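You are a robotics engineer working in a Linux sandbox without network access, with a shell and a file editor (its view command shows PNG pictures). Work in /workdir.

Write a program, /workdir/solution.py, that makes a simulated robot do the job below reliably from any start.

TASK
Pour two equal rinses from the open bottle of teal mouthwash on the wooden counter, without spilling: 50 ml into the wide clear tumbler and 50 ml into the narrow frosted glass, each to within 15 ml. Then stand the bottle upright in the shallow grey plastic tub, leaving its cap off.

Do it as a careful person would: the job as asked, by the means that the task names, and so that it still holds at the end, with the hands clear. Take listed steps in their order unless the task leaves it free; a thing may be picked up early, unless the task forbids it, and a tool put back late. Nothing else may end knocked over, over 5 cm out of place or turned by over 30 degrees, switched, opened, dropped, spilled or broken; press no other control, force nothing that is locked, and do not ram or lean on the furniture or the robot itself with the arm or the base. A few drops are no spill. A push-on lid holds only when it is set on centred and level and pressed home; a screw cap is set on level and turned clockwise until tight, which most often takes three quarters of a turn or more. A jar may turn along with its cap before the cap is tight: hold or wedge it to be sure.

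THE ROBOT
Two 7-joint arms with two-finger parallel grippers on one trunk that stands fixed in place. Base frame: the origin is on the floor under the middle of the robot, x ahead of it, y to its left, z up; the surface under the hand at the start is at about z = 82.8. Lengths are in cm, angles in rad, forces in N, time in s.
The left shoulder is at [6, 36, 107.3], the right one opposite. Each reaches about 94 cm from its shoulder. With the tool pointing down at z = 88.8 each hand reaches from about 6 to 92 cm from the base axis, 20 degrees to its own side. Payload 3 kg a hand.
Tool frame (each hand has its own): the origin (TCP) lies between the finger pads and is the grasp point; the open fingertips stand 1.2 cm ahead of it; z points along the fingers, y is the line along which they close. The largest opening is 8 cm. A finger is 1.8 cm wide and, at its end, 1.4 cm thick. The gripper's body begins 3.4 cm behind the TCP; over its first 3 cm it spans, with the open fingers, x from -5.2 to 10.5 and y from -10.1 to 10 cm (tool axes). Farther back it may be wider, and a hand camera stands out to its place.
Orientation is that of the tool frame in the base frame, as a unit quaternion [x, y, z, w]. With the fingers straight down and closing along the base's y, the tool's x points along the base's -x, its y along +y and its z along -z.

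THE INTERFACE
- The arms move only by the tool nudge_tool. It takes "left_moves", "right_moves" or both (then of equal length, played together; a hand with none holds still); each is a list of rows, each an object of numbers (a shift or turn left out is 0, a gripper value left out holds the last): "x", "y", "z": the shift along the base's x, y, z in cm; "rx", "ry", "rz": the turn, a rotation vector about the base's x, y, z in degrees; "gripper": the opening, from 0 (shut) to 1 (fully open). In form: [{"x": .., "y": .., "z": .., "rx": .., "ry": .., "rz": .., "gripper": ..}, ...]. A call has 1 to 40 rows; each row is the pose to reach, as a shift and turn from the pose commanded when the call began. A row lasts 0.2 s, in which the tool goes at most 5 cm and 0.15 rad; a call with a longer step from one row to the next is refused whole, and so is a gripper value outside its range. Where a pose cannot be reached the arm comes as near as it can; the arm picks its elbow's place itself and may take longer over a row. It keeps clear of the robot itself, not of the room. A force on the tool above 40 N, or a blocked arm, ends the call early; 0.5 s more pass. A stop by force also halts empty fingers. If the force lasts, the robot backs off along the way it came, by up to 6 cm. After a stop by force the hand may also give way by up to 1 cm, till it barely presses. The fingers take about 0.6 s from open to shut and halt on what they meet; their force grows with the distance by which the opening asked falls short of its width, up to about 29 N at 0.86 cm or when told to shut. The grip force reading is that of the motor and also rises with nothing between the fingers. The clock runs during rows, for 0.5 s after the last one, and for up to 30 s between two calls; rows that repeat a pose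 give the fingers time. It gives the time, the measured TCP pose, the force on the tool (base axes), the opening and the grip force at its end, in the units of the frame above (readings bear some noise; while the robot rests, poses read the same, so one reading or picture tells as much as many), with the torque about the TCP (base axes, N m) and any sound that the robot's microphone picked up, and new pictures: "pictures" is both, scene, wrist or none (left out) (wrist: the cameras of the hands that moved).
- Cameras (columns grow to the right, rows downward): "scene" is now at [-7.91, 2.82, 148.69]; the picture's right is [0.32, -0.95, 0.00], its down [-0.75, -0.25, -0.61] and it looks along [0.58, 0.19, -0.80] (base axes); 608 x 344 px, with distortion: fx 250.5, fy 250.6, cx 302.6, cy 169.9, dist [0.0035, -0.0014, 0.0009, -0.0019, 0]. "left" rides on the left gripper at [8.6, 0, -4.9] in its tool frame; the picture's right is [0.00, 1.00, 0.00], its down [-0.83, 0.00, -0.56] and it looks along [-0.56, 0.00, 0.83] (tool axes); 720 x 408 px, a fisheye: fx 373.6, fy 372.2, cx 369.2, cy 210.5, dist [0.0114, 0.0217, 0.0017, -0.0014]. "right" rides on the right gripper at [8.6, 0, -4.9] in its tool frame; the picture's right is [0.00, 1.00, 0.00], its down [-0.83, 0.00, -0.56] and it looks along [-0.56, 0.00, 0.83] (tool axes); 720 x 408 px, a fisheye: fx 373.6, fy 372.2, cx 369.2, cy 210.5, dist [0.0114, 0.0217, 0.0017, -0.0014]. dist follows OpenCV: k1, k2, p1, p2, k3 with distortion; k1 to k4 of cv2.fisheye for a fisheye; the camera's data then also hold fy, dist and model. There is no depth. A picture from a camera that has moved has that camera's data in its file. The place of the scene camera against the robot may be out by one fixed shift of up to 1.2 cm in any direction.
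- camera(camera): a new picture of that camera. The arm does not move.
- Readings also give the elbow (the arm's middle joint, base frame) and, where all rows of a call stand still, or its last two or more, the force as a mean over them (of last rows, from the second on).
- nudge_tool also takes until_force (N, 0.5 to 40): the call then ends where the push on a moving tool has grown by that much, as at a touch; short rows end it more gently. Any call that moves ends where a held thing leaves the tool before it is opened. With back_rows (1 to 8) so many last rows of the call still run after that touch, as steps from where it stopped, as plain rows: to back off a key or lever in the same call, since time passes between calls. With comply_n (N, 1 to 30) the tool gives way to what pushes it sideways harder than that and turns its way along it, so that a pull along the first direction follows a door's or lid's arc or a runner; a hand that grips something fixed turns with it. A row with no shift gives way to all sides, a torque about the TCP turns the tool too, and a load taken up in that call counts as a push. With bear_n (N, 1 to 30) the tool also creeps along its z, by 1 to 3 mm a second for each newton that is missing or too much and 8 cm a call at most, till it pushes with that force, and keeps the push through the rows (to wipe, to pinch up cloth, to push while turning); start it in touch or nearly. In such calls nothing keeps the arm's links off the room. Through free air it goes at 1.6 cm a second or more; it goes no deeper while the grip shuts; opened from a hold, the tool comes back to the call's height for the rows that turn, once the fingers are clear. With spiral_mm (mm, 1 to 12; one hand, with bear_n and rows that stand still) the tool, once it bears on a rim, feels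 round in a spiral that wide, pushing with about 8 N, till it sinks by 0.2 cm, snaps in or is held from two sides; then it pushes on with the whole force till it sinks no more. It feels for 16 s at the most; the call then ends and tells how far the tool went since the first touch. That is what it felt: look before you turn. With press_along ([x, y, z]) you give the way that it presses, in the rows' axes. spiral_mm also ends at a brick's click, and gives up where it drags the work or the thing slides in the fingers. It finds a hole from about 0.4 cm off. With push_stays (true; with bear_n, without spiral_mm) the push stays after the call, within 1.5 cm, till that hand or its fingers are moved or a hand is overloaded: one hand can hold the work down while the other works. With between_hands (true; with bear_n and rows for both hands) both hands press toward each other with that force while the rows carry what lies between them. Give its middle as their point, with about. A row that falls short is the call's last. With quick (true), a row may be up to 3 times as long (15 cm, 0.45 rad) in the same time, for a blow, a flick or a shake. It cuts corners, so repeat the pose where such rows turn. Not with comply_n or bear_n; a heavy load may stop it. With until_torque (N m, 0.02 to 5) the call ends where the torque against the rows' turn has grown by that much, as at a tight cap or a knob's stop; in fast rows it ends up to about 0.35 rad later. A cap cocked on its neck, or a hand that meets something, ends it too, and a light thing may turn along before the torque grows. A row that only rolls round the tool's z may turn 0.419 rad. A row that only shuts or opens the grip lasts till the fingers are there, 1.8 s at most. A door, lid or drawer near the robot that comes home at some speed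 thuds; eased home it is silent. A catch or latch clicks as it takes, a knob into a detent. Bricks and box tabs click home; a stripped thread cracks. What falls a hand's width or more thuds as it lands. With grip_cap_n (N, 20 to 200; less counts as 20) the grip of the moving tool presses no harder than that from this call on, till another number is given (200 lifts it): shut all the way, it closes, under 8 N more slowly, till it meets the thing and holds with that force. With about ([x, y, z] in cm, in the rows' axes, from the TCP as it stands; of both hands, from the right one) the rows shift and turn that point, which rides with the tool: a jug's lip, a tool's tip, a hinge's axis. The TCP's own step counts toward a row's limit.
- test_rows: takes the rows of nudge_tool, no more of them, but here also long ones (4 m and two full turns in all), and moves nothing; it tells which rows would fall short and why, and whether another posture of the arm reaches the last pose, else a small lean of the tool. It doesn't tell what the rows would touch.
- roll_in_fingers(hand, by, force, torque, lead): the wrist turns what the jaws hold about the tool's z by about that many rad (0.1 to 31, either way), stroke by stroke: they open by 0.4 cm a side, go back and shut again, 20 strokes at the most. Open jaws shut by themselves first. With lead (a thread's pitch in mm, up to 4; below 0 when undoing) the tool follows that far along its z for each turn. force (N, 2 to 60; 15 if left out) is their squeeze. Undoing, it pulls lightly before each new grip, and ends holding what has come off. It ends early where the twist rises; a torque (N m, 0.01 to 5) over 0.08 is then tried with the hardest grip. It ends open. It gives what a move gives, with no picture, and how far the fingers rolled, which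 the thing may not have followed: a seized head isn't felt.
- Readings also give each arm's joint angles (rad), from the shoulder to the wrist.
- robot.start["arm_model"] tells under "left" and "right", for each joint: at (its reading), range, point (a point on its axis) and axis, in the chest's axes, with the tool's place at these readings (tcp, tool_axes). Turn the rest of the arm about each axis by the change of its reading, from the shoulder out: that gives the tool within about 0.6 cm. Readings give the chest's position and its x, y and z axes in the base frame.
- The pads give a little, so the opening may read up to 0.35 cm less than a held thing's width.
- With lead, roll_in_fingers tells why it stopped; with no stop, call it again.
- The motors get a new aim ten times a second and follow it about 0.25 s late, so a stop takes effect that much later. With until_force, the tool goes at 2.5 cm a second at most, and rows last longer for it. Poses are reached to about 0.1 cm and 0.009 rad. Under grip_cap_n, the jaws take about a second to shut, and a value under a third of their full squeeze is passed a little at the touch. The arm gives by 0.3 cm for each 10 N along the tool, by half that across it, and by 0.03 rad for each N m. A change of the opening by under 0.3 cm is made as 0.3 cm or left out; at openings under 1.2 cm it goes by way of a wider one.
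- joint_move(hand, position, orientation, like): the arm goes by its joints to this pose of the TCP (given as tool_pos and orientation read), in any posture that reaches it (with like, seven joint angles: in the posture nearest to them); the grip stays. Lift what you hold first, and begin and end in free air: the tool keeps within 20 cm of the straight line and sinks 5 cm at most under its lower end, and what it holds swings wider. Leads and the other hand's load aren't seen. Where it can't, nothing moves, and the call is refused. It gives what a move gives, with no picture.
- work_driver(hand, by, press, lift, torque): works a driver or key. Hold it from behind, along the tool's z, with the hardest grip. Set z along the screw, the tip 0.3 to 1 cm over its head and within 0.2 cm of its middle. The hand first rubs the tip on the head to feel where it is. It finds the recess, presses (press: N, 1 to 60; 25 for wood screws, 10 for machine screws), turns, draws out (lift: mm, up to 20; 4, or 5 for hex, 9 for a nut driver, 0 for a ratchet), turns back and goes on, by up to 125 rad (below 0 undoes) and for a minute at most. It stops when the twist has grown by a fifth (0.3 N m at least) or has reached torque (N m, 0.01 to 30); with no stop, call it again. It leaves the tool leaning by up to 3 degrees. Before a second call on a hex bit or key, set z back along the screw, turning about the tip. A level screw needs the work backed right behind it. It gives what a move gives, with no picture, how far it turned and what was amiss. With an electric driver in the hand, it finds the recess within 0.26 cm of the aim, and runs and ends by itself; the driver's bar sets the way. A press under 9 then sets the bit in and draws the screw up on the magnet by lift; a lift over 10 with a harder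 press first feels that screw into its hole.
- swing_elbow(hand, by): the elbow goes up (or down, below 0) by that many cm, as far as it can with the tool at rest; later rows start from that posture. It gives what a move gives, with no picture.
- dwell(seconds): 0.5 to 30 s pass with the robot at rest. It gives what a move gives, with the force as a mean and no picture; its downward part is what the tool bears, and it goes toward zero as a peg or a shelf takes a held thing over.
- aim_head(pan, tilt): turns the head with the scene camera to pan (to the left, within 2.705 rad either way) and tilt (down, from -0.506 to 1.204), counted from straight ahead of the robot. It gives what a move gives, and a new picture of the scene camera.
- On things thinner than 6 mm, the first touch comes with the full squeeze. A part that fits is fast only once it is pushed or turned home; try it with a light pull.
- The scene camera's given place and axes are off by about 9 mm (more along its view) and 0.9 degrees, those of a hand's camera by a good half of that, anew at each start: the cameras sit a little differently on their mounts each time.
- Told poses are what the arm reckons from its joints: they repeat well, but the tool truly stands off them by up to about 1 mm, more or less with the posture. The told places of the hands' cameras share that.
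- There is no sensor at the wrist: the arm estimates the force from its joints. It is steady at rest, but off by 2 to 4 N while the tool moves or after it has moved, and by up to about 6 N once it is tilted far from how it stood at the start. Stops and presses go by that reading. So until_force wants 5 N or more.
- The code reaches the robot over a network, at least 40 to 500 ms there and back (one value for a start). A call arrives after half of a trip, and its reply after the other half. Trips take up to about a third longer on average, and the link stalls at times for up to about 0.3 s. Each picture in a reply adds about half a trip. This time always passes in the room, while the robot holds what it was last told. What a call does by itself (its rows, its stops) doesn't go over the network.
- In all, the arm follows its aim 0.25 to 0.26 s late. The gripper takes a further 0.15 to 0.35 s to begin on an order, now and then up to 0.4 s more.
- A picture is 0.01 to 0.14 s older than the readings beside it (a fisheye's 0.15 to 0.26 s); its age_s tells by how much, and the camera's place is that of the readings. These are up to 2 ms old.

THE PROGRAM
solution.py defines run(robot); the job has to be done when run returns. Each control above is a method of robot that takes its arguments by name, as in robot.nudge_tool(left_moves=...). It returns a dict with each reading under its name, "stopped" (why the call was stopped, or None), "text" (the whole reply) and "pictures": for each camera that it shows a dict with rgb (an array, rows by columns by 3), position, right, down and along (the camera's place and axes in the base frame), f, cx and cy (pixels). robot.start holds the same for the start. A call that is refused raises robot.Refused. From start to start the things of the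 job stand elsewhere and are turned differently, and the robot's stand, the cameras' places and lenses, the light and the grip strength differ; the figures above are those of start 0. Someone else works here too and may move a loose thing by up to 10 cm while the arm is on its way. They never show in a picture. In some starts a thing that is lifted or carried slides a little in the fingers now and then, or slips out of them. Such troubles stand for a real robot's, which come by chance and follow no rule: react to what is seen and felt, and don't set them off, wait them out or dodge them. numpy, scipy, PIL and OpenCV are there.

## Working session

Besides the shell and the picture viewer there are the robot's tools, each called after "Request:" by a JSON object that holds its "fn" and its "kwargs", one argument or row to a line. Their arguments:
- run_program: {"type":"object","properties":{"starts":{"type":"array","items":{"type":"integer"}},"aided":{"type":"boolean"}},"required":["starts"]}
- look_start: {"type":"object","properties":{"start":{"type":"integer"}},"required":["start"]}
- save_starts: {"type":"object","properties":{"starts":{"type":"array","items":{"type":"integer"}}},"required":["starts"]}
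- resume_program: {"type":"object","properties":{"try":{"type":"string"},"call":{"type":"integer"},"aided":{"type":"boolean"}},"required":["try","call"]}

Start 0 reads:
time_s: 0.0
left_tool_pos: [46.58, 25.36, 125.87]
left_orientation: [-0.002, 1.0, -0.002, 0.001]
left_force: [0.0, 0.0, 0.0]
left_wrist_torque: [0.0, 0.0, 0.0]
left_gripper_width: 8.0
left_grasp_force: 0.1
left_joint angles: [0.099, -0.429, 0.12, 2.026, 0.052, 1.539, 0.211]
left_elbow: [0.2, 35.59, 139.42]
right_tool_pos: [61.25, -27.03, 123.45]
right_orientation: [0.0, 1.0, 0.0, 0.0]
right_force: [0.0, 0.0, 0.0]
right_wrist_torque: [0.0, 0.0, 0.0]
right_gripper_width: 8.0
right_grasp_force: 0.1
right_joint angles: [0.099, 0.0, 0.061, 1.648, 0.0, 1.494, 0.161]
right_elbow: [14.2, -34.7, 138.91]
chest position: [0.02, -0.0, 107.29]
chest axes: [[1.0, 0.0, 0.0], [0.0, 1.0, 0.0], [0.0, 0.0, 1.0]]
head pan, tilt: [0.321, 0.92]
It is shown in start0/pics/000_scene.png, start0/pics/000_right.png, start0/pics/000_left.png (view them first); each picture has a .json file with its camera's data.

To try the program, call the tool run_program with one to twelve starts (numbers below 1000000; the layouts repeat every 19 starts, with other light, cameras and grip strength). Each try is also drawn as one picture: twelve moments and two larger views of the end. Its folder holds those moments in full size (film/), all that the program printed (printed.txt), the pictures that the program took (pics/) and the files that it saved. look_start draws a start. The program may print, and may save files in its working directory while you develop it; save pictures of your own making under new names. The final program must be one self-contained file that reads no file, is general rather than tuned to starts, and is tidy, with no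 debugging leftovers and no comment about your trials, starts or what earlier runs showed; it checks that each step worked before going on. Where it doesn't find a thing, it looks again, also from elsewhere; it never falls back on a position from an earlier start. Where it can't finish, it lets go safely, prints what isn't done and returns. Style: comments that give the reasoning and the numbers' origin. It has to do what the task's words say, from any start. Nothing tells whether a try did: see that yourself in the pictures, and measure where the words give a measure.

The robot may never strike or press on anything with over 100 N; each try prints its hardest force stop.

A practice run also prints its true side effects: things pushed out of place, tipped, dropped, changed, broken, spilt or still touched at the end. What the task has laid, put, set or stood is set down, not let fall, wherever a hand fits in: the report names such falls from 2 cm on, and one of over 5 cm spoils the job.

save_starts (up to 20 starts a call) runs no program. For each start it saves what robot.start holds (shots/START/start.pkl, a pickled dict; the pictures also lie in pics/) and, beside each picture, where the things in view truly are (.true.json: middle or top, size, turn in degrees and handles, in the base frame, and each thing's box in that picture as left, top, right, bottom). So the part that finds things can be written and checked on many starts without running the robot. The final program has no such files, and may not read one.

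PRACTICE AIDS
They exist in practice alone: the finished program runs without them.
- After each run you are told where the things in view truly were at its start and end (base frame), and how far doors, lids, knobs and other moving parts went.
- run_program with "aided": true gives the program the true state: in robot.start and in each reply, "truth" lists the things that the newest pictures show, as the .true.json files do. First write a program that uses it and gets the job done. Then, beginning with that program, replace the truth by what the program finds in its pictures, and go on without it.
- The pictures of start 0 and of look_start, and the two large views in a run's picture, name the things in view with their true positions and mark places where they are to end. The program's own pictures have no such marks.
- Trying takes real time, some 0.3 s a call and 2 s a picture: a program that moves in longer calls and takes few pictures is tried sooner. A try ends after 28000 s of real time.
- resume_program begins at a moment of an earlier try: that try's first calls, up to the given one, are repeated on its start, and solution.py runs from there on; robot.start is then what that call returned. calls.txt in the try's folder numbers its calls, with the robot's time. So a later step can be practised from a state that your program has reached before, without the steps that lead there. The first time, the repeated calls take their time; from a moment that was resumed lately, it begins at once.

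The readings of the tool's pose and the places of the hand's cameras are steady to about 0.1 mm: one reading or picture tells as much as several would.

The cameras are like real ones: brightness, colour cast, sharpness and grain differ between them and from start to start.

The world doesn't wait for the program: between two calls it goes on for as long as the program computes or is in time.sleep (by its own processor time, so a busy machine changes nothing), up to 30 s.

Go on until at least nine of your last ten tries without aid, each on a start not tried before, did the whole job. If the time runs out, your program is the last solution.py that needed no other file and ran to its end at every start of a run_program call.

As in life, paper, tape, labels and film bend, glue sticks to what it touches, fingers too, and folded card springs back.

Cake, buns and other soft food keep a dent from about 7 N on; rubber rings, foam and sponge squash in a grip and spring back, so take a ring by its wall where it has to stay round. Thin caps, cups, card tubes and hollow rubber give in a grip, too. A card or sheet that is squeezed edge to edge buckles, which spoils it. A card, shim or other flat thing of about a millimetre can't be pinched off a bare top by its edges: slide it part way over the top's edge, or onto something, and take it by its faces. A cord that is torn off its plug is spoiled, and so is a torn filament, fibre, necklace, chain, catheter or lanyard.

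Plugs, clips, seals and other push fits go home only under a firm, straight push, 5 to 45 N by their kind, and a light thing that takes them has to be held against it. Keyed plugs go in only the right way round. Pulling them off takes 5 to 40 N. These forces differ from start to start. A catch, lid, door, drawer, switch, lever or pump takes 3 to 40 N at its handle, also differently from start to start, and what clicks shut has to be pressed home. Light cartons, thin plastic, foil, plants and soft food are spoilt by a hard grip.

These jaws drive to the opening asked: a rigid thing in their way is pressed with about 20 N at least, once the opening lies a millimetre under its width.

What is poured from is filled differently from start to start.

```bash
cd /workdir && ls -laR . | head -50 && cat start0/pics/*.json; nproc; free -g; python3 -c "import cv2, scipy, numpy; print(cv2.__version__, scipy.__version__, numpy.__version__)"
```

```text
.:
total 16
drwxr-xr-x  4 agent agent 4096 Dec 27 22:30 .
drwxr-xr-x 22 root  root  4096 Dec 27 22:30 ..
drwxr-xr-x  2 agent agent 4096 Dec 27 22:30 pics
drwxr-xr-x  3 agent agent 4096 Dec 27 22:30 start0

./pics:
total 8
drwxr-xr-x 2 agent agent 4096 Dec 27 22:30 .
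drwxr-xr-x 4 agent agent 4096 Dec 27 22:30 ..

./start0:
total 12
drwxr-xr-x 3 agent agent 4096 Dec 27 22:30 .
drwxr-xr-x 4 agent agent 4096 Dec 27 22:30 ..
drwxr-xr-x 2 agent agent 4096 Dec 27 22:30 pics

./start0/pics:
total 1140
drwxr-xr-x 2 agent agent   4096 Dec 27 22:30 .
drwxr-xr-x 3 agent agent   4096 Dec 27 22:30 ..
-rw-r--r-- 1 agent agent    270 Jan  1  1970 000_left.json
-rw-r--r-- 1 agent agent 448704 Jan  1  1970 000_left.png
-rw-r--r-- 1 agent agent    271 Jan  1  1970 000_right.json
-rw-r--r-- 1 agent agent 400889 Jan  1  1970 000_right.png
-rw-r--r-- 1 agent agent    272 Jan  1  1970 000_scene.json
-rw-r--r-- 1 agent agent 291363 Jan  1  1970 000_scene.png
{"position": [38.06, 25.31, 130.64], "right": [-0.0014, 1.0, -0.002], "down": [0.8263, 0.0023, 0.5633], "along": [0.5633, -0.0009, -0.8263], "f": 373.6, "cx": 369.2, "cy": 210.5, "fy": 372.2, "dist": [0.0114, 0.0217, 0.0017, -0.0014], "model": "fisheye", "age_s": 0.198}{"position": [52.68, -27.03, 128.35], "right": [0.0021, 1.0, 0.0004], "down": [0.8272, -0.0019, 0.5619], "along": [0.5619, -0.0008, -0.8272], "f": 373.6, "cx": 369.2, "cy": 210.5, "fy": 372.2, "dist": [0.0114, 0.0217, 0.0017, -0.0014], "model": "fisheye", "age_s": 0.194}{"position": [-7.91, 2.82, 148.69], "right": [0.3154, -0.949, 0.0], "down": [-0.7544, -0.2507, -0.6067], "along": [0.5757, 0.1913, -0.795], "f": 250.5, "cx": 302.6, "cy": 169.9, "fy": 250.6, "dist": [0.0035, -0.0014, 0.0009, -0.0019, 0], "model": "radial", "age_s": 0.047}2
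               total        used        free      shared  buff/cache   available
Mem:               3           0           3           0           0           3
Swap:              0           0           0
4.12.0 1.16.1 2.3.5
```

View /workdir/start0/pics/000_scene.png

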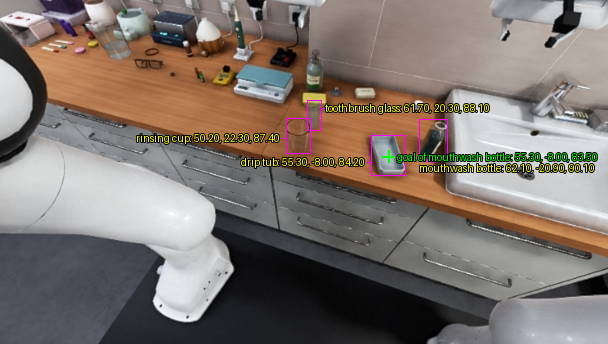

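View /workdir/start0/pics/000_left.png

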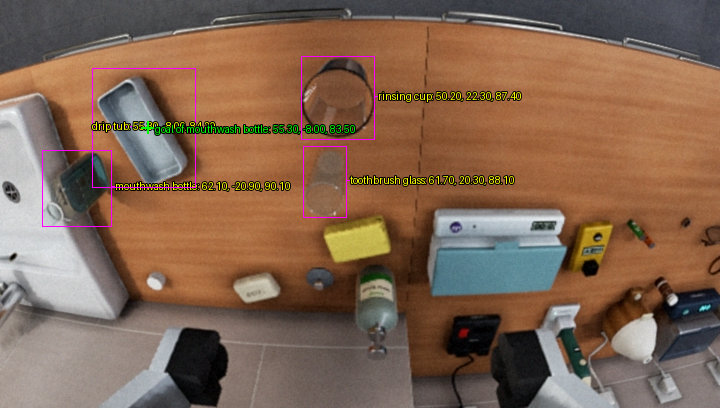

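View /workdir/start0/pics/000_right.png

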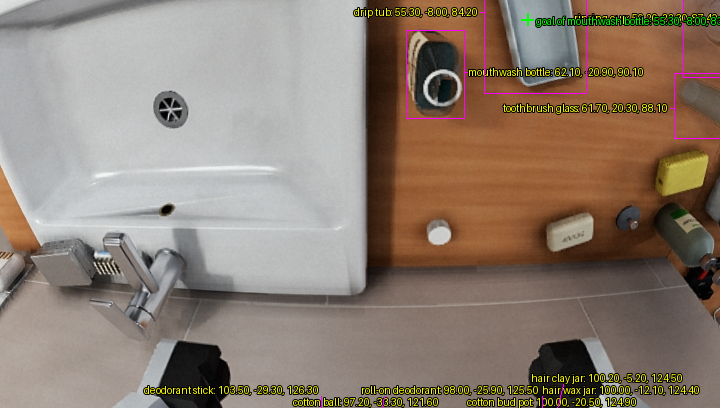

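Request:
{"fn": "save_starts", "kwargs": {
  "starts": [0,1,2,3,4,5,6,7,8,9,10,11,12,13,14,15,16,17,18]
}}

```text
shots/0: start.pkl, pics/000_scene.true.json, pics/000_right.true.json, pics/000_left.true.json
shots/1: start.pkl, pics/000_scene.true.json, pics/000_right.true.json, pics/000_left.true.json
shots/2: start.pkl, pics/000_scene.true.json, pics/000_right.true.json, pics/000_left.true.json
shots/3: start.pkl, pics/000_scene.true.json, pics/000_right.true.json, pics/000_left.true.json
shots/4: start.pkl, pics/000_scene.true.json, pics/000_right.true.json, pics/000_left.true.json
shots/5: start.pkl, pics/000_scene.true.json, pics/000_right.true.json, pics/000_left.true.json
shots/6: start.pkl, pics/000_scene.true.json, pics/000_right.true.json, pics/000_left.true.json
shots/7: start.pkl, pics/000_scene.true.json, pics/000_right.true.json, pics/000_left.true.json
shots/8: start.pkl, pics/000_scene.true.json, pics/000_right.true.json, pics/000_left.true.json
shots/9: start.pkl, pics/000_scene.true.json, pics/000_right.true.json, pics/000_left.true.json
shots/10: start.pkl, pics/000_scene.true.json, pics/000_right.true.json, pics/000_left.true.json
shots/11: start.pkl, pics/000_scene.true.json, pics/000_right.true.json, pics/000_left.true.json
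shots/12: start.pkl, pics/000_scene.true.json, pics/000_right.true.json, pics/000_left.true.json
shots/13: start.pkl, pics/000_scene.true.json, pics/000_right.true.json, pics/000_left.true.json
shots/14: start.pkl, pics/000_scene.true.json, pics/000_right.true.json, pics/000_left.true.json
shots/15: start.pkl, pics/000_scene.true.json, pics/000_right.true.json, pics/000_left.true.json
shots/16: start.pkl, pics/000_scene.true.json, pics/000_right.true.json, pics/000_left.true.json
shots/17: start.pkl, pics/000_scene.true.json, pics/000_right.true.json, pics/000_left.true.json
shots/18: start.pkl, pics/000_scene.true.json, pics/000_right.true.json, pics/000_left.true.json
```

```bash
cd /workdir && ls -R shots/0 && cat shots/0/pics/*.true.json && python3 -c "
import pickle
d=pickle.load(open('shots/0/start.pkl','rb'))
for k,v in d.items():
    if k=='pictures':
        for c,p in v.items():
            print(c,{a:(b if a!='rgb' else b.shape) for a,b in p.items()})
    else: print(k,':',v)
"
```

```text
shots/0:
pics
start.pkl

shots/0/pics:
000_left.json
000_left.png
000_left.true.json
000_right.json
000_right.png
000_right.true.json
000_scene.json
000_scene.png
000_scene.true.json
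{"time_s": 0.0, "things": [{"name": "mouthwash bottle", "centre": [62.1, -20.9, 90.1], "size": [7.6, 4.2, 14.6], "yaw": -1.0, "tilt": 0, "foot_top_z": [82.8, 97.4], "box": [42, 150, 111, 226]}, {"name": "rinsing cup", "centre": [50.2, 22.3, 87.4], "size": [8.0, 7.8, 9.2], "yaw": -93.0, "tilt": 0, "foot_top_z": [82.8, 92.0], "box": [301, 56, 374, 139]}, {"name": "toothbrush glass", "centre": [61.7, 20.3, 88.1], "size": [5.0, 5.0, 10.5], "yaw": 162.0, "tilt": 0, "foot_top_z": [82.8, 93.3], "box": [303, 146, 346, 217]}, {"name": "drip tub", "centre": [55.3, -8.0, 84.2], "size": [8.0, 16.0, 2.8], "yaw": -71.0, "tilt": 0, "foot_top_z": [82.8, 85.6], "box": [92, 68, 195, 187]}, {"name": "cotton ball", "centre": [97.2, -33.3, 121.6], "size": [3.8, 3.6, 3.3], "yaw": -109.0, "tilt": 60, "foot_top_z": [118.5, 124.7]}, {"name": "roll-on deodorant", "centre": [98.0, -25.9, 125.5], "size": [4.2, 4.2, 8.6], "yaw": -98.0, "tilt": 0, "foot_top_z": [121.2, 129.8]}, {"name": "cotton bud pot", "centre": [100.0, -20.5, 124.9], "size": [4.8, 4.8, 7.4], "yaw": -85.0, "tilt": 0, "foot_top_z": [121.2, 128.6]}, {"name": "hair wax jar", "centre": [100.0, -12.1, 124.4], "size": [5.4, 5.4, 5.6], "yaw": -98.0, "tilt": 0, "foot_top_z": [121.6, 127.2]}, {"name": "deodorant stick", "centre": [103.5, -29.3, 126.3], "size": [5.2, 2.7, 10.2], "yaw": -88.0, "tilt": 0, "foot_top_z": [121.2, 131.4]}, {"name": "hair clay jar", "centre": [100.2, -5.2, 124.5], "size": [5.8, 5.8, 5.8], "yaw": -98.0, "tilt": 0, "foot_top_z": [121.6, 127.4]}]}{"time_s": 0.0, "things": [{"name": "mouthwash bottle", "centre": [62.1, -20.9, 90.1], "size": [7.6, 4.2, 14.6], "yaw": -1.0, "tilt": 0, "foot_top_z": [82.8, 97.4], "box": [406, 30, 464, 118]}, {"name": "rinsing cup", "centre": [50.2, 22.3, 87.4], "size": [8.0, 7.8, 9.2], "yaw":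 -93.0, "tilt": 0, "foot_top_z": [82.8, 92.0], "box": [683, -35, 794, 77]}, {"name": "toothbrush glass", "centre": [61.7, 20.3, 88.1], "size": [5.0, 5.0, 10.5], "yaw": 162.0, "tilt": 0, "foot_top_z": [82.8, 93.3], "box": [674, 73, 753, 138]}, {"name": "drip tub", "centre": [55.3, -8.0, 84.2], "size": [8.0, 16.0, 2.8], "yaw": -71.0, "tilt": 0, "foot_top_z": [82.8, 85.6], "box": [484, -68, 586, 93]}, {"name": "cotton ball", "centre": [97.2, -33.3, 121.6], "size": [3.8, 3.6, 3.3], "yaw": -109.0, "tilt": 60, "foot_top_z": [118.5, 124.7], "box": [293, 524, 331, 542]}, {"name": "roll-on deodorant", "centre": [98.0, -25.9, 125.5], "size": [4.2, 4.2, 8.6], "yaw": -98.0, "tilt": 0, "foot_top_z": [121.2, 129.8], "box": [361, 525, 407, 563]}, {"name": "cotton bud pot", "centre": [100.0, -20.5, 124.9], "size": [4.8, 4.8, 7.4], "yaw": -85.0, "tilt": 0, "foot_top_z": [121.2, 128.6], "box": [406, 523, 463, 562]}, {"name": "hair wax jar", "centre": [100.0, -12.1, 124.4], "size": [5.4, 5.4, 5.6], "yaw": -98.0, "tilt": 0, "foot_top_z": [121.6, 127.2], "box": [478, 531, 538, 556]}, {"name": "deodorant stick", "centre": [103.5, -29.3, 126.3], "size": [5.2, 2.7, 10.2], "yaw": -88.0, "tilt": 0, "foot_top_z": [121.2, 131.4], "box": [325, 531, 362, 563]}, {"name": "hair clay jar", "centre": [100.2, -5.2, 124.5], "size": [5.8, 5.8, 5.8], "yaw": -98.0, "tilt": 0, "foot_top_z": [121.6, 127.4], "box": [531, 517, 595, 547]}]}{"time_s": 0.0, "things": [{"name": "mouthwash bottle", "centre": [62.1, -20.9, 90.1], "size": [7.6, 4.2, 14.6], "yaw": -1.0, "tilt": 0, "foot_top_z": [82.8, 97.4], "box": [419, 119, 447, 159]}, {"name": "rinsing cup", "centre": [50.2, 22.3, 87.4], "size": [8.0, 7.8, 9.2], "yaw": -93.0, "tilt": 0, "foot_top_z": [82.8, 92.0], "box": [286, 118, 310, 153]}, {"name": "toothbrush glass",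 "centre": [61.7, 20.3, 88.1], "size": [5.0, 5.0, 10.5], "yaw": 162.0, "tilt": 0, "foot_top_z": [82.8, 93.3], "box": [307, 100, 321, 130]}, {"name": "drip tub", "centre": [55.3, -8.0, 84.2], "size": [8.0, 16.0, 2.8], "yaw": -71.0, "tilt": 0, "foot_top_z": [82.8, 85.6], "box": [371, 135, 405, 175]}, {"name": "cotton ball", "centre": [97.2, -33.3, 121.6], "size": [3.8, 3.6, 3.3], "yaw": -109.0, "tilt": 60, "foot_top_z": [118.5, 124.7]}, {"name": "roll-on deodorant", "centre": [98.0, -25.9, 125.5], "size": [4.2, 4.2, 8.6], "yaw": -98.0, "tilt": 0, "foot_top_z": [121.2, 129.8]}, {"name": "cotton bud pot", "centre": [100.0, -20.5, 124.9], "size": [4.8, 4.8, 7.4], "yaw": -85.0, "tilt": 0, "foot_top_z": [121.2, 128.6]}, {"name": "hair wax jar", "centre": [100.0, -12.1, 124.4], "size": [5.4, 5.4, 5.6], "yaw": -98.0, "tilt": 0, "foot_top_z": [121.6, 127.2]}, {"name": "deodorant stick", "centre": [103.5, -29.3, 126.3], "size": [5.2, 2.7, 10.2], "yaw": -88.0, "tilt": 0, "foot_top_z": [121.2, 131.4]}, {"name": "hair clay jar", "centre": [100.2, -5.2, 124.5], "size": [5.8, 5.8, 5.8], "yaw": -98.0, "tilt": 0, "foot_top_z": [121.6, 127.4]}]}stopped : None
text : time_s: 0.0
left_tool_pos: [46.58, 25.36, 125.87]
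left_orientation: [-0.002, 1.0, -0.002, 0.001]
left_force: [0.0, 0.0, 0.0]
left_wrist_torque: [0.0, 0.0, 0.0]
left_gripper_width: 8.0
left_grasp_force: 0.1
left_joint angles: [0.099, -0.429, 0.12, 2.026, 0.052, 1.539, 0.211]
left_elbow: [0.2, 35.59, 139.42]
right_tool_pos: [61.25, -27.03, 123.45]
right_orientation: [0.0, 1.0, 0.0, 0.0]
right_force: [0.0, 0.0, 0.0]
right_wrist_torque: [0.0, 0.0, 0.0]
right_gripper_width: 8.0
right_grasp_force: 0.1
right_joint angles: [0.099, 0.0, 0.061, 1.648, 0.0, 1.494, 0.161]
right_elbow: [14.2, -34.7, 138.91]
chest position: [0.02, -0.0, 107.29]
chest axes: [[1.0, 0.0, 0.0], [0.0, 1.0, 0.0], [0.0, 0.0, 1.0]]
head pan, tilt: [0.321, 0.92]
time_s : 0.0
left_tool_pos : [46.58, 25.36, 125.87]
left_orientation : [-0.002, 1.0, -0.002, 0.001]
left_force : [0.0, 0.0, 0.0]
left_wrist_torque : [0.0, 0.0, 0.0]
left_gripper_width : 8.0
left_grasp_force : 0.1
left_joint angles : [0.099, -0.429, 0.12, 2.026, 0.052, 1.539, 0.211]
left_elbow : [0.2, 35.59, 139.42]
right_tool_pos : [61.25, -27.03, 123.45]
right_orientation : [0.0, 1.0, 0.0, 0.0]
right_force : [0.0, 0.0, 0.0]
right_wrist_torque : [0.0, 0.0, 0.0]
right_gripper_width : 8.0
right_grasp_force : 0.1
right_joint angles : [0.099, 0.0, 0.061, 1.648, 0.0, 1.494, 0.161]
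right_elbow : [14.2, -34.7, 138.91]
chest position : [0.02, -0.0, 107.29]
chest axes : [[1.0, 0.0, 0.0], [0.0, 1.0, 0.0], [0.0, 0.0, 1.0]]
head pan, tilt : [0.321, 0.92]
scene {'position': array([ -7.91,   2.82, 148.69]), 'right': array([ 0.3154, -0.949 ,  0.    ]), 'down': array([-0.7544, -0.2507, -0.6067]), 'along': array([ 0.5757,  0.1913, -0.795 ]), 'f': 250.5, 'cx': 302.6, 'cy': 169.9, 'fy': 250.6, 'dist': array([ 0.0035, -0.0014,  0.0009, -0.0019,  0.    ]), 'model': 'radial', 'age_s': 0.047, 'rgb': (344, 608, 3)}
right {'position': array([ 52.68, -27.03, 128.35]), 'right': array([2.1e-03, 1.0e+00, 4.0e-04]), 'down': array([ 0.8272, -0.0019,  0.5619]), 'along': array([ 5.619e-01, -8.000e-04, -8.272e-01]), 'f': 373.6, 'cx': 369.2, 'cy': 210.5, 'fy': 372.2, 'dist': array([ 0.0114,  0.0217,  0.0017, -0.0014]), 'model': 'fisheye', 'age_s': 0.194, 'rgb': (408, 720, 3)}
left {'position': array([ 38.06,  25.31, 130.64]), 'right': array([-0.0014,  1.    , -0.002 ]), 'down': array([0.8263, 0.0023, 0.5633]), 'along': array([ 0.5633, -0.0009, -0.8263]), 'f': 373.6, 'cx': 369.2, 'cy': 210.5, 'fy': 372.2, 'dist': array([ 0.0114,  0.0217,  0.0017, -0.0014]), 'model': 'fisheye', 'age_s': 0.198, 'rgb': (408, 720, 3)}
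arm_model : {'left': {'at': [0.09913, -0.42883, 0.12025, 2.02598, 0.05236, 1.54008, 0.21101], 'range': [[-2.86234, 2.86234], [-1.72788, 1.72788], [-2.86234, 2.86234], [0.10472, 3.03687], [-2.86234, 2.86234], [-0.57596, 3.12414], [-3.64774, 2.07694]], 'point': [[6.0, 36.0, 0.0], [6.0, 36.0, 0.0], [-7.08, 37.3, 28.74], [0.24, 35.58, 32.14], [37.95, 27.23, 39.27], [37.95, 27.23, 39.27], [46.57, 25.39, 28.58]], 'axis': [[0.0, 0.0, -1.0], [0.099, 0.9951, 0.0], [0.4138, -0.0412, -0.9094], [0.207, 0.9771, 0.0499], [-0.9782, 0.2057, 0.029], [0.2057, 0.9786, -0.0023], [-0.0012, 0.0026, 1.0]], 'slides': [False, False, False, False, False, False, False], 'tcp': [46.58, 25.36, 18.58], 'tool_axes': [[-1.0, -0.0038, -0.0011], [-0.0038, 1.0, -0.0026], [0.0012, -0.0026, -1.0]]}, 'right': {'at': [0.10001, 0.00052, 0.06109, 1.64724, -0.00035, 1.49435, 0.16092], 'range': [[-2.86234, 2.86234], [-1.72788, 1.72788], [-2.86234, 2.86234], [0.10472, 3.03687], [-2.86234, 2.86234], [-0.57596, 3.12414], [-3.64774, 2.07694]], 'point': [[6.0, -36.0, 0.0], [6.0, -36.0, 0.0], [6.02, -36.0, 31.6], [14.16, -34.68, 31.6], [52.58, -28.43, 36.87], [52.58, -28.43, 36.87], [61.26, -27.03, 26.16]], 'axis': [[0.0, 0.0, 1.0], [-0.0998, 0.995, 0.0], [0.0006, 0.0001, 1.0], [-0.1603, 0.9871, 0.0], [0.9841, 0.1599, -0.0769], [-0.1604, 0.9871, -0.0002], [-0.0004, -0.0003, -1.0]], 'slides': [False, False, False, False, False, False, False], 'tcp': [61.26, -27.03, 16.16], 'tool_axes': [[-1.0, -0.0001, 0.0004], [-0.0001, 1.0, -0.0003], [-0.0004, -0.0003, -1.0]]}}
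```

```bash
cd /workdir && python3 -c "
import pickle,json,glob
for s in range(19):
    d=pickle.load(open(f'shots/{s}/start.pkl','rb'))
    th={}
    for f in glob.glob(f'shots/{s}/pics/*.true.json'):
        for t in json.load(open(f))['things']: th[t['name']]=t
    print('---',s,'L',d['left_tool_pos'],'R',d['right_tool_pos'],'chest',d['chest position'],'head',d['head pan, tilt'])
    for n in ['mouthwash bottle','rinsing cup','toothbrush glass','drip tub']:
        t=th.get(n)
        print('   ',n,t and (t['centre'],t['size'],t['yaw'],t['foot_top_z']))
    print('    others',[n for n in th if n not in ['mouthwash bottle','rinsing cup','toothbrush glass','drip tub']])
"
python3 -c "
from PIL import Image
import numpy as np
ims=[Image.open(f'/workdir/shots/{s}/pics/000_scene.png').convert('RGB') for s in range(19)]
print([i.size for i in ims])
for k in range(0,19,6):
    W=Image.new('RGB',(608*3,344*2))
    for j,i in enumerate(ims[k:k+6]): W.paste(i,((j%3)*608,(j//3)*344))
    W.save(f'/tmp/m{k}.png')
"
```

```text
--- 0 L [46.58, 25.36, 125.87] R [61.25, -27.03, 123.45] chest [0.02, -0.0, 107.29] head [0.321, 0.92]
    mouthwash bottle ([62.1, -20.9, 90.1], [7.6, 4.2, 14.6], -1.0, [82.8, 97.4])
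    rinsing cup ([50.2, 22.3, 87.4], [8.0, 7.8, 9.2], -93.0, [82.8, 92.0])
    toothbrush glass ([61.7, 20.3, 88.1], [5.0, 5.0, 10.5], 162.0, [82.8, 93.3])
    drip tub ([55.3, -8.0, 84.2], [8.0, 16.0, 2.8], -71.0, [82.8, 85.6])
    others ['cotton ball', 'roll-on deodorant', 'cotton bud pot', 'hair wax jar', 'deodorant stick', 'hair clay jar']
--- 1 L [66.51, 11.64, 117.23] R [51.12, -38.92, 117.54] chest [-0.0, -0.01, 107.3] head [-0.426, 0.747]
    mouthwash bottle ([76.9, -27.3, 90.1], [7.6, 4.2, 14.6], -7.0, [82.8, 97.4])
    rinsing cup ([60.8, 7.4, 87.4], [8.0, 7.8, 9.2], -55.0, [82.8, 92.0])
    toothbrush glass ([53.3, -7.1, 88.1], [5.0, 5.0, 10.5], 147.0, [82.8, 93.3])
    drip tub ([62.7, -23.0, 84.2], [8.0, 16.0, 2.8], -122.0, [82.8, 85.6])
    others ['soap dispenser pump', 'cleaning sponge', 'soap dispenser', 'ultraviolet box start button', 'basin plug', 'soap bar', 'hair clay jar']
--- 2 L [51.72, 28.89, 117.0] R [47.67, -9.36, 125.44] chest [-0.01, -0.01, 107.29] head [0.216, 0.529]
    mouthwash bottle ([79.9, -16.7, 90.1], [7.6, 4.2, 14.6], 21.0, [82.8, 97.4])
    rinsing cup ([55.3, 25.6, 87.4], [8.0, 7.8, 9.2], 172.0, [82.8, 92.0])
    toothbrush glass ([76.4, 22.5, 88.1], [5.0, 5.0, 10.5], -135.0, [82.8, 93.3])
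    drip tub ([71.0, 11.9, 84.2], [8.0, 16.0, 2.8], -77.0, [82.8, 85.6])
    others ['ultraviolet box start button']
--- 3 L [53.5, 15.83, 122.14] R [48.95, -28.07, 122.36] chest [-0.0, -0.01, 107.3] head [-0.166, 0.661]
    mouthwash bottle ([68.5, -15.1, 90.1], [7.6, 4.2, 14.6], -110.0, [82.8, 97.4])
    rinsing cup ([62.3, 0.2, 87.4], [8.0, 7.8, 9.2], 103.0, [82.8, 92.0])
    toothbrush glass ([49.8, -8.0, 88.1], [5.0, 5.0, 10.5], -30.0, [82.8, 93.3])
    drip tub ([90.1, -13.3, 84.2], [8.0, 16.0, 2.8], 89.0, [82.8, 85.6])
    others ['soap dispenser pump']
--- 4 L [47.05, 12.07, 123.42] R [48.95, -18.71, 126.25] chest [0.01, 0.0, 107.3] head [-0.15, 0.817]
    mouthwash bottle ([59.2, -0.6, 90.1], [7.6, 4.2, 14.6], -110.0, [82.8, 97.4])
    rinsing cup ([75.9, 0.6, 87.4], [8.0, 7.8, 9.2], -21.0, [82.8, 92.0])
    toothbrush glass ([44.5, 2.9, 88.1], [5.0, 5.0, 10.5], -83.0, [82.8, 93.3])
    drip tub ([69.1, -18.7, 84.2], [8.0, 16.0, 2.8], -172.0, [82.8, 85.6])
    others ['soap dispenser pump']
--- 5 L [53.72, 9.92, 117.27] R [51.32, -40.46, 122.15] chest [0.01, 0.01, 107.3] head [-0.264, 0.892]
    mouthwash bottle ([64.7, -32.6, 90.1], [7.6, 4.2, 14.6], 13.0, [82.8, 97.4])
    rinsing cup ([56.8, 1.0, 87.4], [8.0, 7.8, 9.2], 118.0, [82.8, 92.0])
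    toothbrush glass ([55.2, -9.2, 88.1], [5.0, 5.0, 10.5], 25.0, [82.8, 93.3])
    drip tub ([59.4, -18.0, 84.2], [8.0, 16.0, 2.8], 89.0, [82.8, 85.6])
    others ['soap dispenser pump', 'cleaning sponge', 'ultraviolet box start button']
--- 6 L [46.29, 14.46, 125.96] R [52.57, -38.75, 120.85] chest [-0.01, -0.0, 107.29] head [-0.264, 0.672]
    mouthwash bottle ([58.4, -18.9, 90.1], [7.6, 4.2, 14.6], -65.0, [82.8, 97.4])
    rinsing cup ([71.2, 7.6, 87.4], [8.0, 7.8, 9.2], 84.0, [82.8, 92.0])
    toothbrush glass ([76.5, -8.5, 88.1], [5.0, 5.0, 10.5], 98.0, [82.8, 93.3])
    drip tub ([75.7, -23.1, 84.2], [8.0, 16.0, 2.8], 29.0, [82.8, 85.6])
    others []
--- 7 L [59.08, 35.41, 118.46] R [59.64, -18.75, 121.3] chest [0.0, -0.01, 107.3] head [-0.173, 0.709]
    mouthwash bottle ([51.6, 7.2, 90.1], [7.6, 4.2, 14.6], -173.0, [82.8, 97.4])
    rinsing cup ([50.6, 20.2, 87.4], [8.0, 7.8, 9.2], -90.0, [82.8, 92.0])
    toothbrush glass ([65.3, 10.6, 88.1], [5.0, 5.0, 10.5], 163.0, [82.8, 93.3])
    drip tub ([63.7, -18.4, 84.2], [8.0, 16.0, 2.8], 21.0, [82.8, 85.6])
    others ['soap dispenser pump', 'ultraviolet box start button', 'ultraviolet box lid', 'cleaning sponge', 'ultraviolet box', 'soap dispenser', 'roll-on deodorant']
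--- 8 L [63.88, 14.77, 122.49] R [47.36, -36.23, 126.64] chest [-0.01, 0.0, 107.28] head [-0.197, 0.848]
    mouthwash bottle ([77.3, -32.3, 90.1], [7.6, 4.2, 14.6], -66.0, [82.8, 97.4])
    rinsing cup ([57.0, -9.0, 87.4], [8.0, 7.8, 9.2], 145.0, [82.8, 92.0])
    toothbrush glass ([53.3, 17.6, 88.1], [5.0, 5.0, 10.5], 179.0, [82.8, 93.3])
    drip tub ([60.6, -27.1, 84.2], [8.0, 16.0, 2.8], -98.0, [82.8, 85.6])
    others ['soap dispenser pump', 'ultraviolet box start button', 'cleaning sponge', 'soap dispenser']
--- 9 L [55.44, 20.42, 116.65] R [53.21, -33.1, 122.49] chest [0.0, 0.01, 107.29] head [-0.257, 0.59]
    mouthwash bottle ([76.9, -24.9, 90.1], [7.6, 4.2, 14.6], -99.0, [82.8, 97.4])
    rinsing cup ([71.4, 2.8, 87.4], [8.0, 7.8, 9.2], 65.0, [82.8, 92.0])
    toothbrush glass ([71.3, 23.4, 88.1], [5.0, 5.0, 10.5], -108.0, [82.8, 93.3])
    drip tub ([62.5, -21.0, 84.2], [8.0, 16.0, 2.8], -82.0, [82.8, 85.6])
    others ['soap dispenser pump', 'ultraviolet box start button', 'cleaning sponge', 'soap dispenser']
--- 10 L [56.21, 20.46, 125.55] R [55.43, -20.21, 118.84] chest [-0.02, -0.0, 107.31] head [0.22, 0.62]
    mouthwash bottle ([57.7, -6.4, 90.1], [7.6, 4.2, 14.6], 153.0, [82.8, 97.4])
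    rinsing cup ([63.9, 14.0, 87.4], [8.0, 7.8, 9.2], 128.0, [82.8, 92.0])
    toothbrush glass ([75.5, 12.0, 88.1], [5.0, 5.0, 10.5], 115.0, [82.8, 93.3])
    drip tub ([76.3, -16.0, 84.2], [8.0, 16.0, 2.8], 160.0, [82.8, 85.6])
    others []
--- 11 L [55.09, 39.71, 118.84] R [59.21, -19.18, 119.62] chest [0.01, -0.01, 107.3] head [0.417, 0.965]
    mouthwash bottle ([51.3, 3.4, 90.1], [7.6, 4.2, 14.6], 153.0, [82.8, 97.4])
    rinsing cup ([64.1, 18.2, 87.4], [8.0, 7.8, 9.2], 64.0, [82.8, 92.0])
    toothbrush glass ([46.5, 13.0, 88.1], [5.0, 5.0, 10.5], -58.0, [82.8, 93.3])
    drip tub ([67.9, -3.0, 84.2], [8.0, 16.0, 2.8], -165.0, [82.8, 85.6])
    others ['ultraviolet box start button', 'ultraviolet box lid', 'ultraviolet box', 'soap dispenser pump', 'battery tester test button']
--- 12 L [49.32, 20.85, 121.51] R [57.94, -26.35, 121.29] chest [0.0, 0.01, 107.31] head [-0.124, 0.672]
    mouthwash bottle ([55.8, -8.9, 90.1], [7.6, 4.2, 14.6], 79.0, [82.8, 97.4])
    rinsing cup ([57.9, 5.9, 87.4], [8.0, 7.8, 9.2], -75.0, [82.8, 92.0])
    toothbrush glass ([63.0, 16.8, 88.1], [5.0, 5.0, 10.5], -100.0, [82.8, 93.3])
    drip tub ([78.5, -10.7, 84.2], [8.0, 16.0, 2.8], -47.0, [82.8, 85.6])
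    others []
--- 13 L [61.46, 17.1, 119.02] R [48.43, -18.64, 125.52] chest [-0.0, -0.01, 107.32] head [0.072, 0.644]
    mouthwash bottle ([51.2, -16.7, 90.1], [7.6, 4.2, 14.6], -1.0, [82.8, 97.4])
    rinsing cup ([59.0, 12.2, 87.4], [8.0, 7.8, 9.2], 89.0, [82.8, 92.0])
    toothbrush glass ([59.8, 3.2, 88.1], [5.0, 5.0, 10.5], 5.0, [82.8, 93.3])
    drip tub ([72.6, -14.9, 84.2], [8.0, 16.0, 2.8], -133.0, [82.8, 85.6])
    others ['soap dispenser pump', 'cleaning sponge', 'soap dispenser', 'ultraviolet box start button', 'basin plug', 'soap bar']
--- 14 L [50.26, 15.19, 121.77] R [53.62, -28.81, 122.99] chest [0.01, 0.0, 107.3] head [-0.22, 0.588]
    mouthwash bottle ([53.4, -18.7, 90.1], [7.6, 4.2, 14.6], 98.0, [82.8, 97.4])
    rinsing cup ([52.6, 16.2, 87.4], [8.0, 7.8, 9.2], -122.0, [82.8, 92.0])
    toothbrush glass ([79.2, -2.2, 88.1], [5.0, 5.0, 10.5], 139.0, [82.8, 93.3])
    drip tub ([80.0, -24.6, 84.2], [8.0, 16.0, 2.8], -112.0, [82.8, 85.6])
    others []
--- 15 L [48.91, 21.43, 125.69] R [57.91, -32.97, 120.84] chest [0.01, -0.01, 107.31] head [0.202, 0.723]
    mouthwash bottle ([53.6, -29.4, 90.1], [7.6, 4.2, 14.6], -179.0, [82.8, 97.4])
    rinsing cup ([51.2, 4.0, 87.4], [8.0, 7.8, 9.2], -50.0, [82.8, 92.0])
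    toothbrush glass ([61.1, 17.7, 88.1], [5.0, 5.0, 10.5], -129.0, [82.8, 93.3])
    drip tub ([75.0, -0.1, 84.2], [8.0, 16.0, 2.8], 71.0, [82.8, 85.6])
    others []
--- 16 L [60.32, 20.1, 123.56] R [58.52, -24.92, 126.93] chest [0.0, -0.02, 107.3] head [-0.298, 0.745]
    mouthwash bottle ([58.6, -23.3, 90.1], [7.6, 4.2, 14.6], -125.0, [82.8, 97.4])
    rinsing cup ([51.7, 16.6, 87.4], [8.0, 7.8, 9.2], 83.0, [82.8, 92.0])
    toothbrush glass ([62.9, 8.0, 88.1], [5.0, 5.0, 10.5], 157.0, [82.8, 93.3])
    drip tub ([75.3, -0.2, 84.2], [8.0, 16.0, 2.8], 12.0, [82.8, 85.6])
    others ['soap dispenser pump', 'roll-on deodorant cap', 'cotton bud pot lid', 'cotton bud pot', 'cleaning sponge', 'ultraviolet box start button', 'hair wax jar lid', 'soap dispenser', 'hair wax jar']
--- 17 L [56.47, 21.26, 123.05] R [53.21, -27.73, 120.83] chest [-0.0, -0.0, 107.3] head [-0.021, 0.846]
    mouthwash bottle ([67.9, -3.4, 90.1], [7.6, 4.2, 14.6], -119.0, [82.8, 97.4])
    rinsing cup ([56.8, -0.3, 87.4], [8.0, 7.8, 9.2], 54.0, [82.8, 92.0])
    toothbrush glass ([58.0, -13.0, 88.1], [5.0, 5.0, 10.5], 57.0, [82.8, 93.3])
    drip tub ([82.7, 3.0, 84.2], [8.0, 16.0, 2.8], 94.0, [82.8, 85.6])
    others ['soap dispenser pump']
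--- 18 L [63.95, 9.97, 117.52] R [49.51, -36.43, 125.68] chest [-0.02, 0.01, 107.3] head [-0.552, 0.689]
    mouthwash bottle ([49.1, -35.2, 90.1], [7.6, 4.2, 14.6], 83.0, [82.8, 97.4])
    rinsing cup ([66.1, -5.3, 87.4], [8.0, 7.8, 9.2], 5.0, [82.8, 92.0])
    toothbrush glass ([53.1, -7.0, 88.1], [5.0, 5.0, 10.5], -52.0, [82.8, 93.3])
    drip tub ([79.5, -20.1, 84.2], [8.0, 16.0, 2.8], 13.0, [82.8, 85.6])
    others ['soap dispenser pump', 'cleaning sponge', 'ultraviolet box start button', 'soap dispenser', 'basin plug', 'ultraviolet box lid']
[(608, 344), (608, 344), (608, 344), (608, 344), (608, 344), (608, 344), (608, 344), (608, 344), (608, 344), (608, 344), (608, 344), (608, 344), (608, 344), (608, 344), (608, 344), (608, 344), (608, 344), (608, 344), (608, 344)]
```

View /tmp/m0.png

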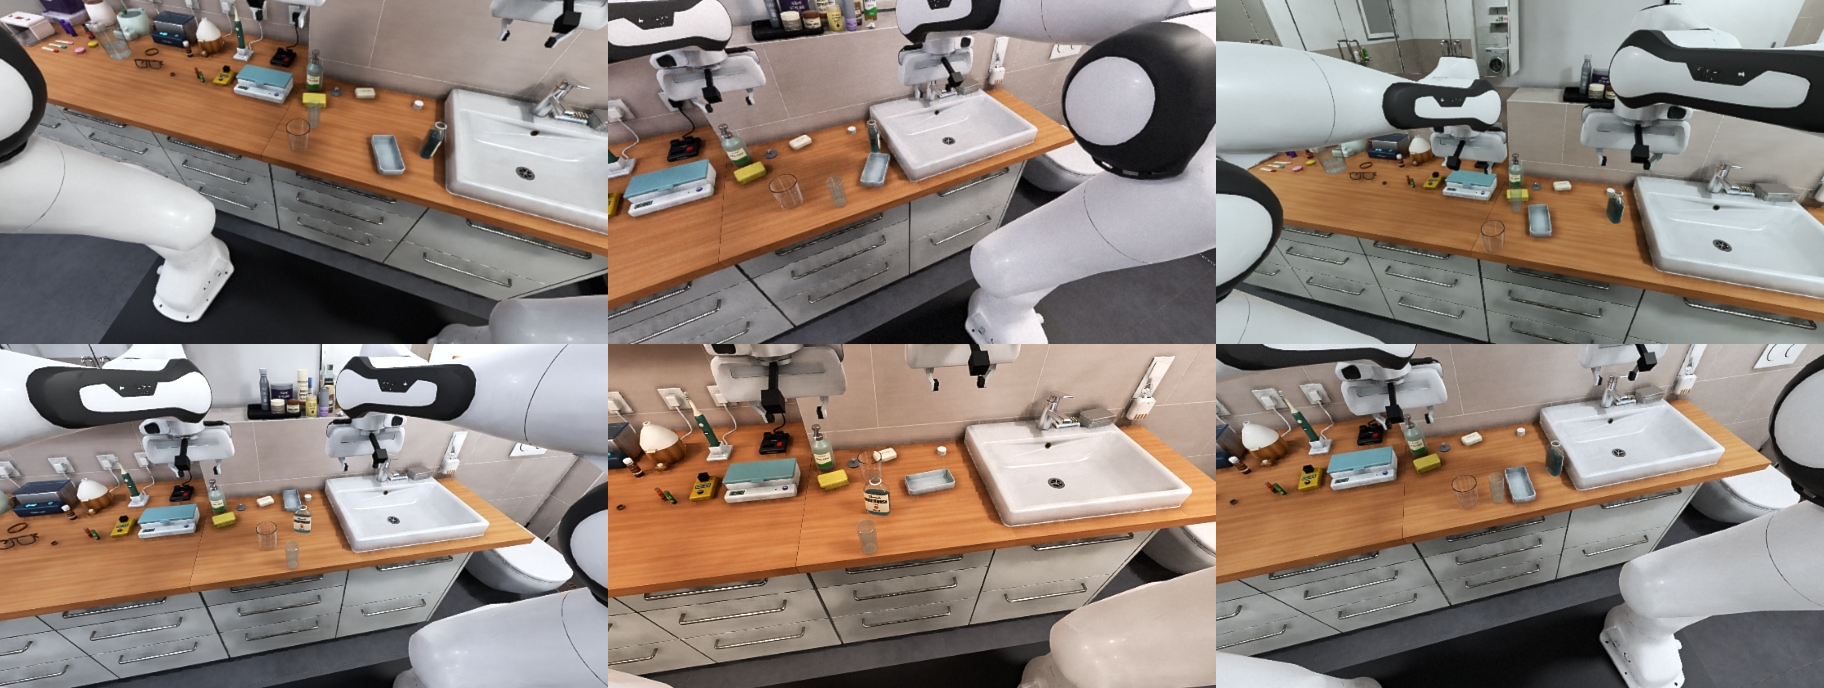

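View /tmp/m6.png

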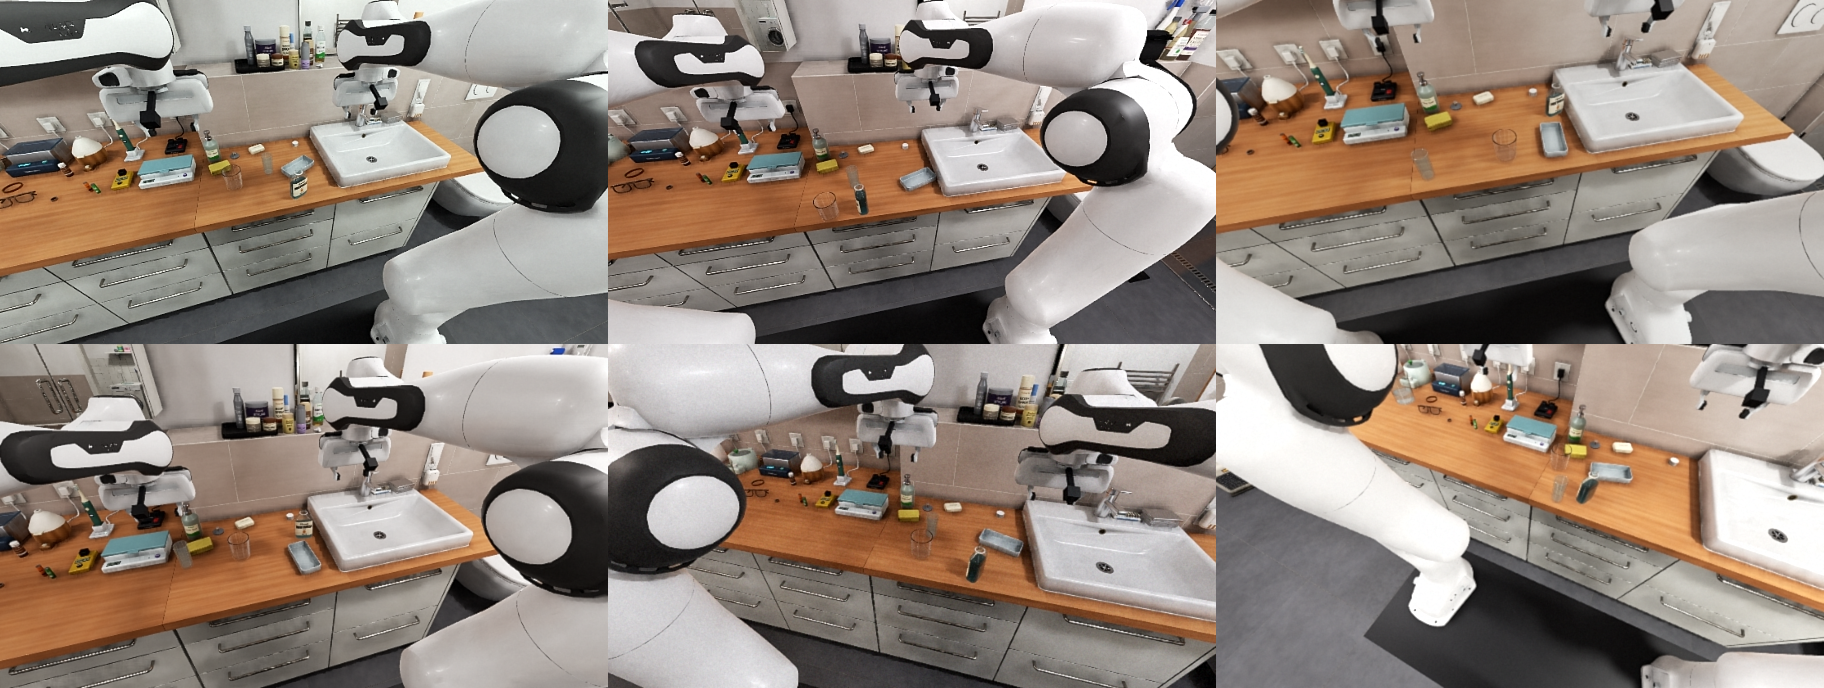

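View /tmp/m12.png

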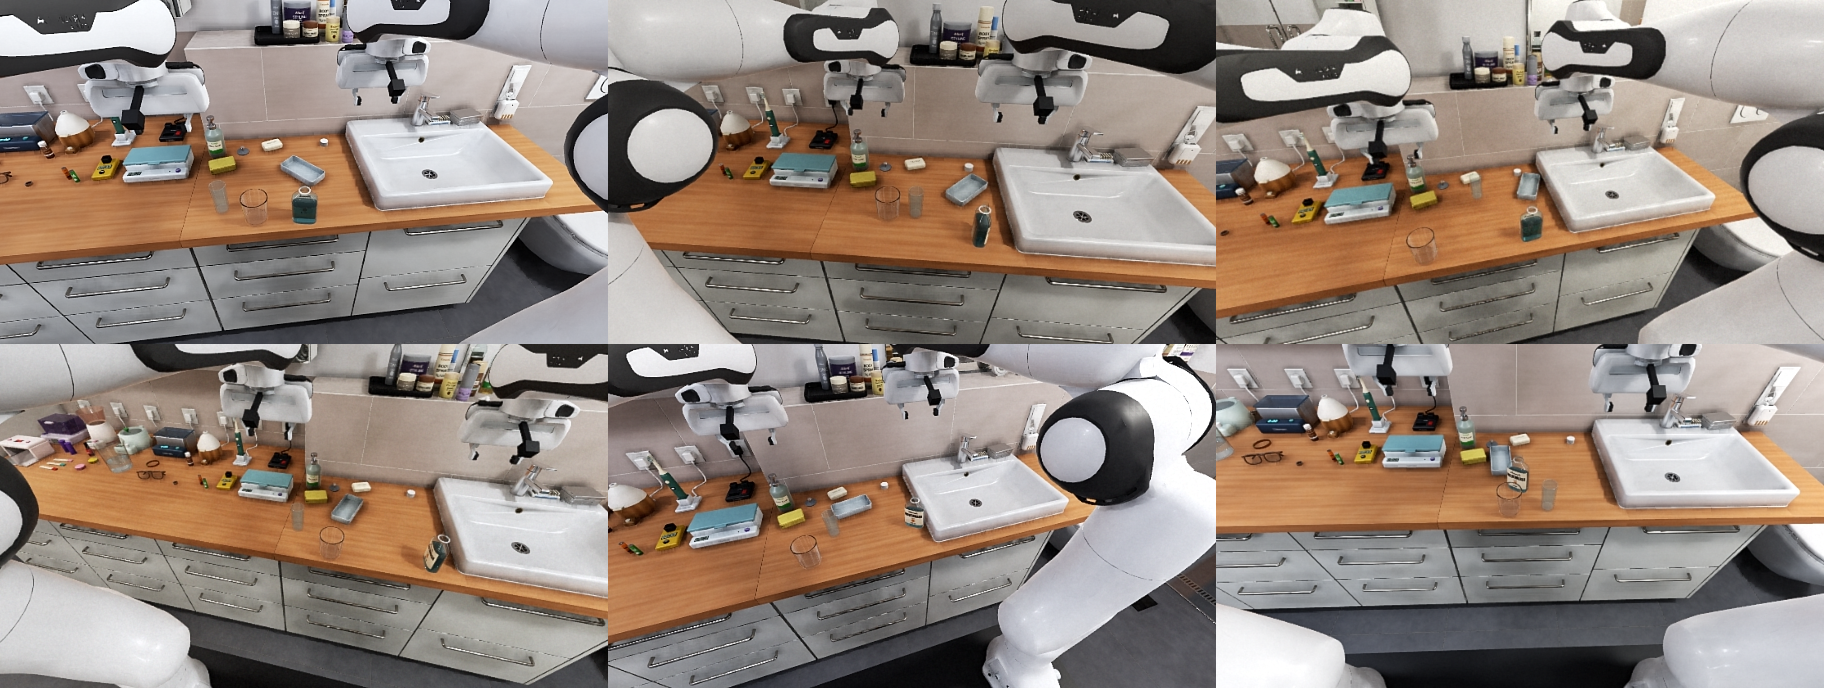

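```bash
cd /workdir && python3 -c "
from PIL import Image
import numpy as np
for k in (1,7):
    W=Image.new('RGB',(720*2,408*3))
    for j,s in enumerate(range(k,k+3)):
        W.paste(Image.open(f'shots/{s}/pics/000_right.png'),(0,j*408))
        W.paste(Image.open(f'shots/{s}/pics/000_left.png'),(720,j*408))
    W.save(f'/tmp/w{k}.png')
"
```

```text
(no output)
```

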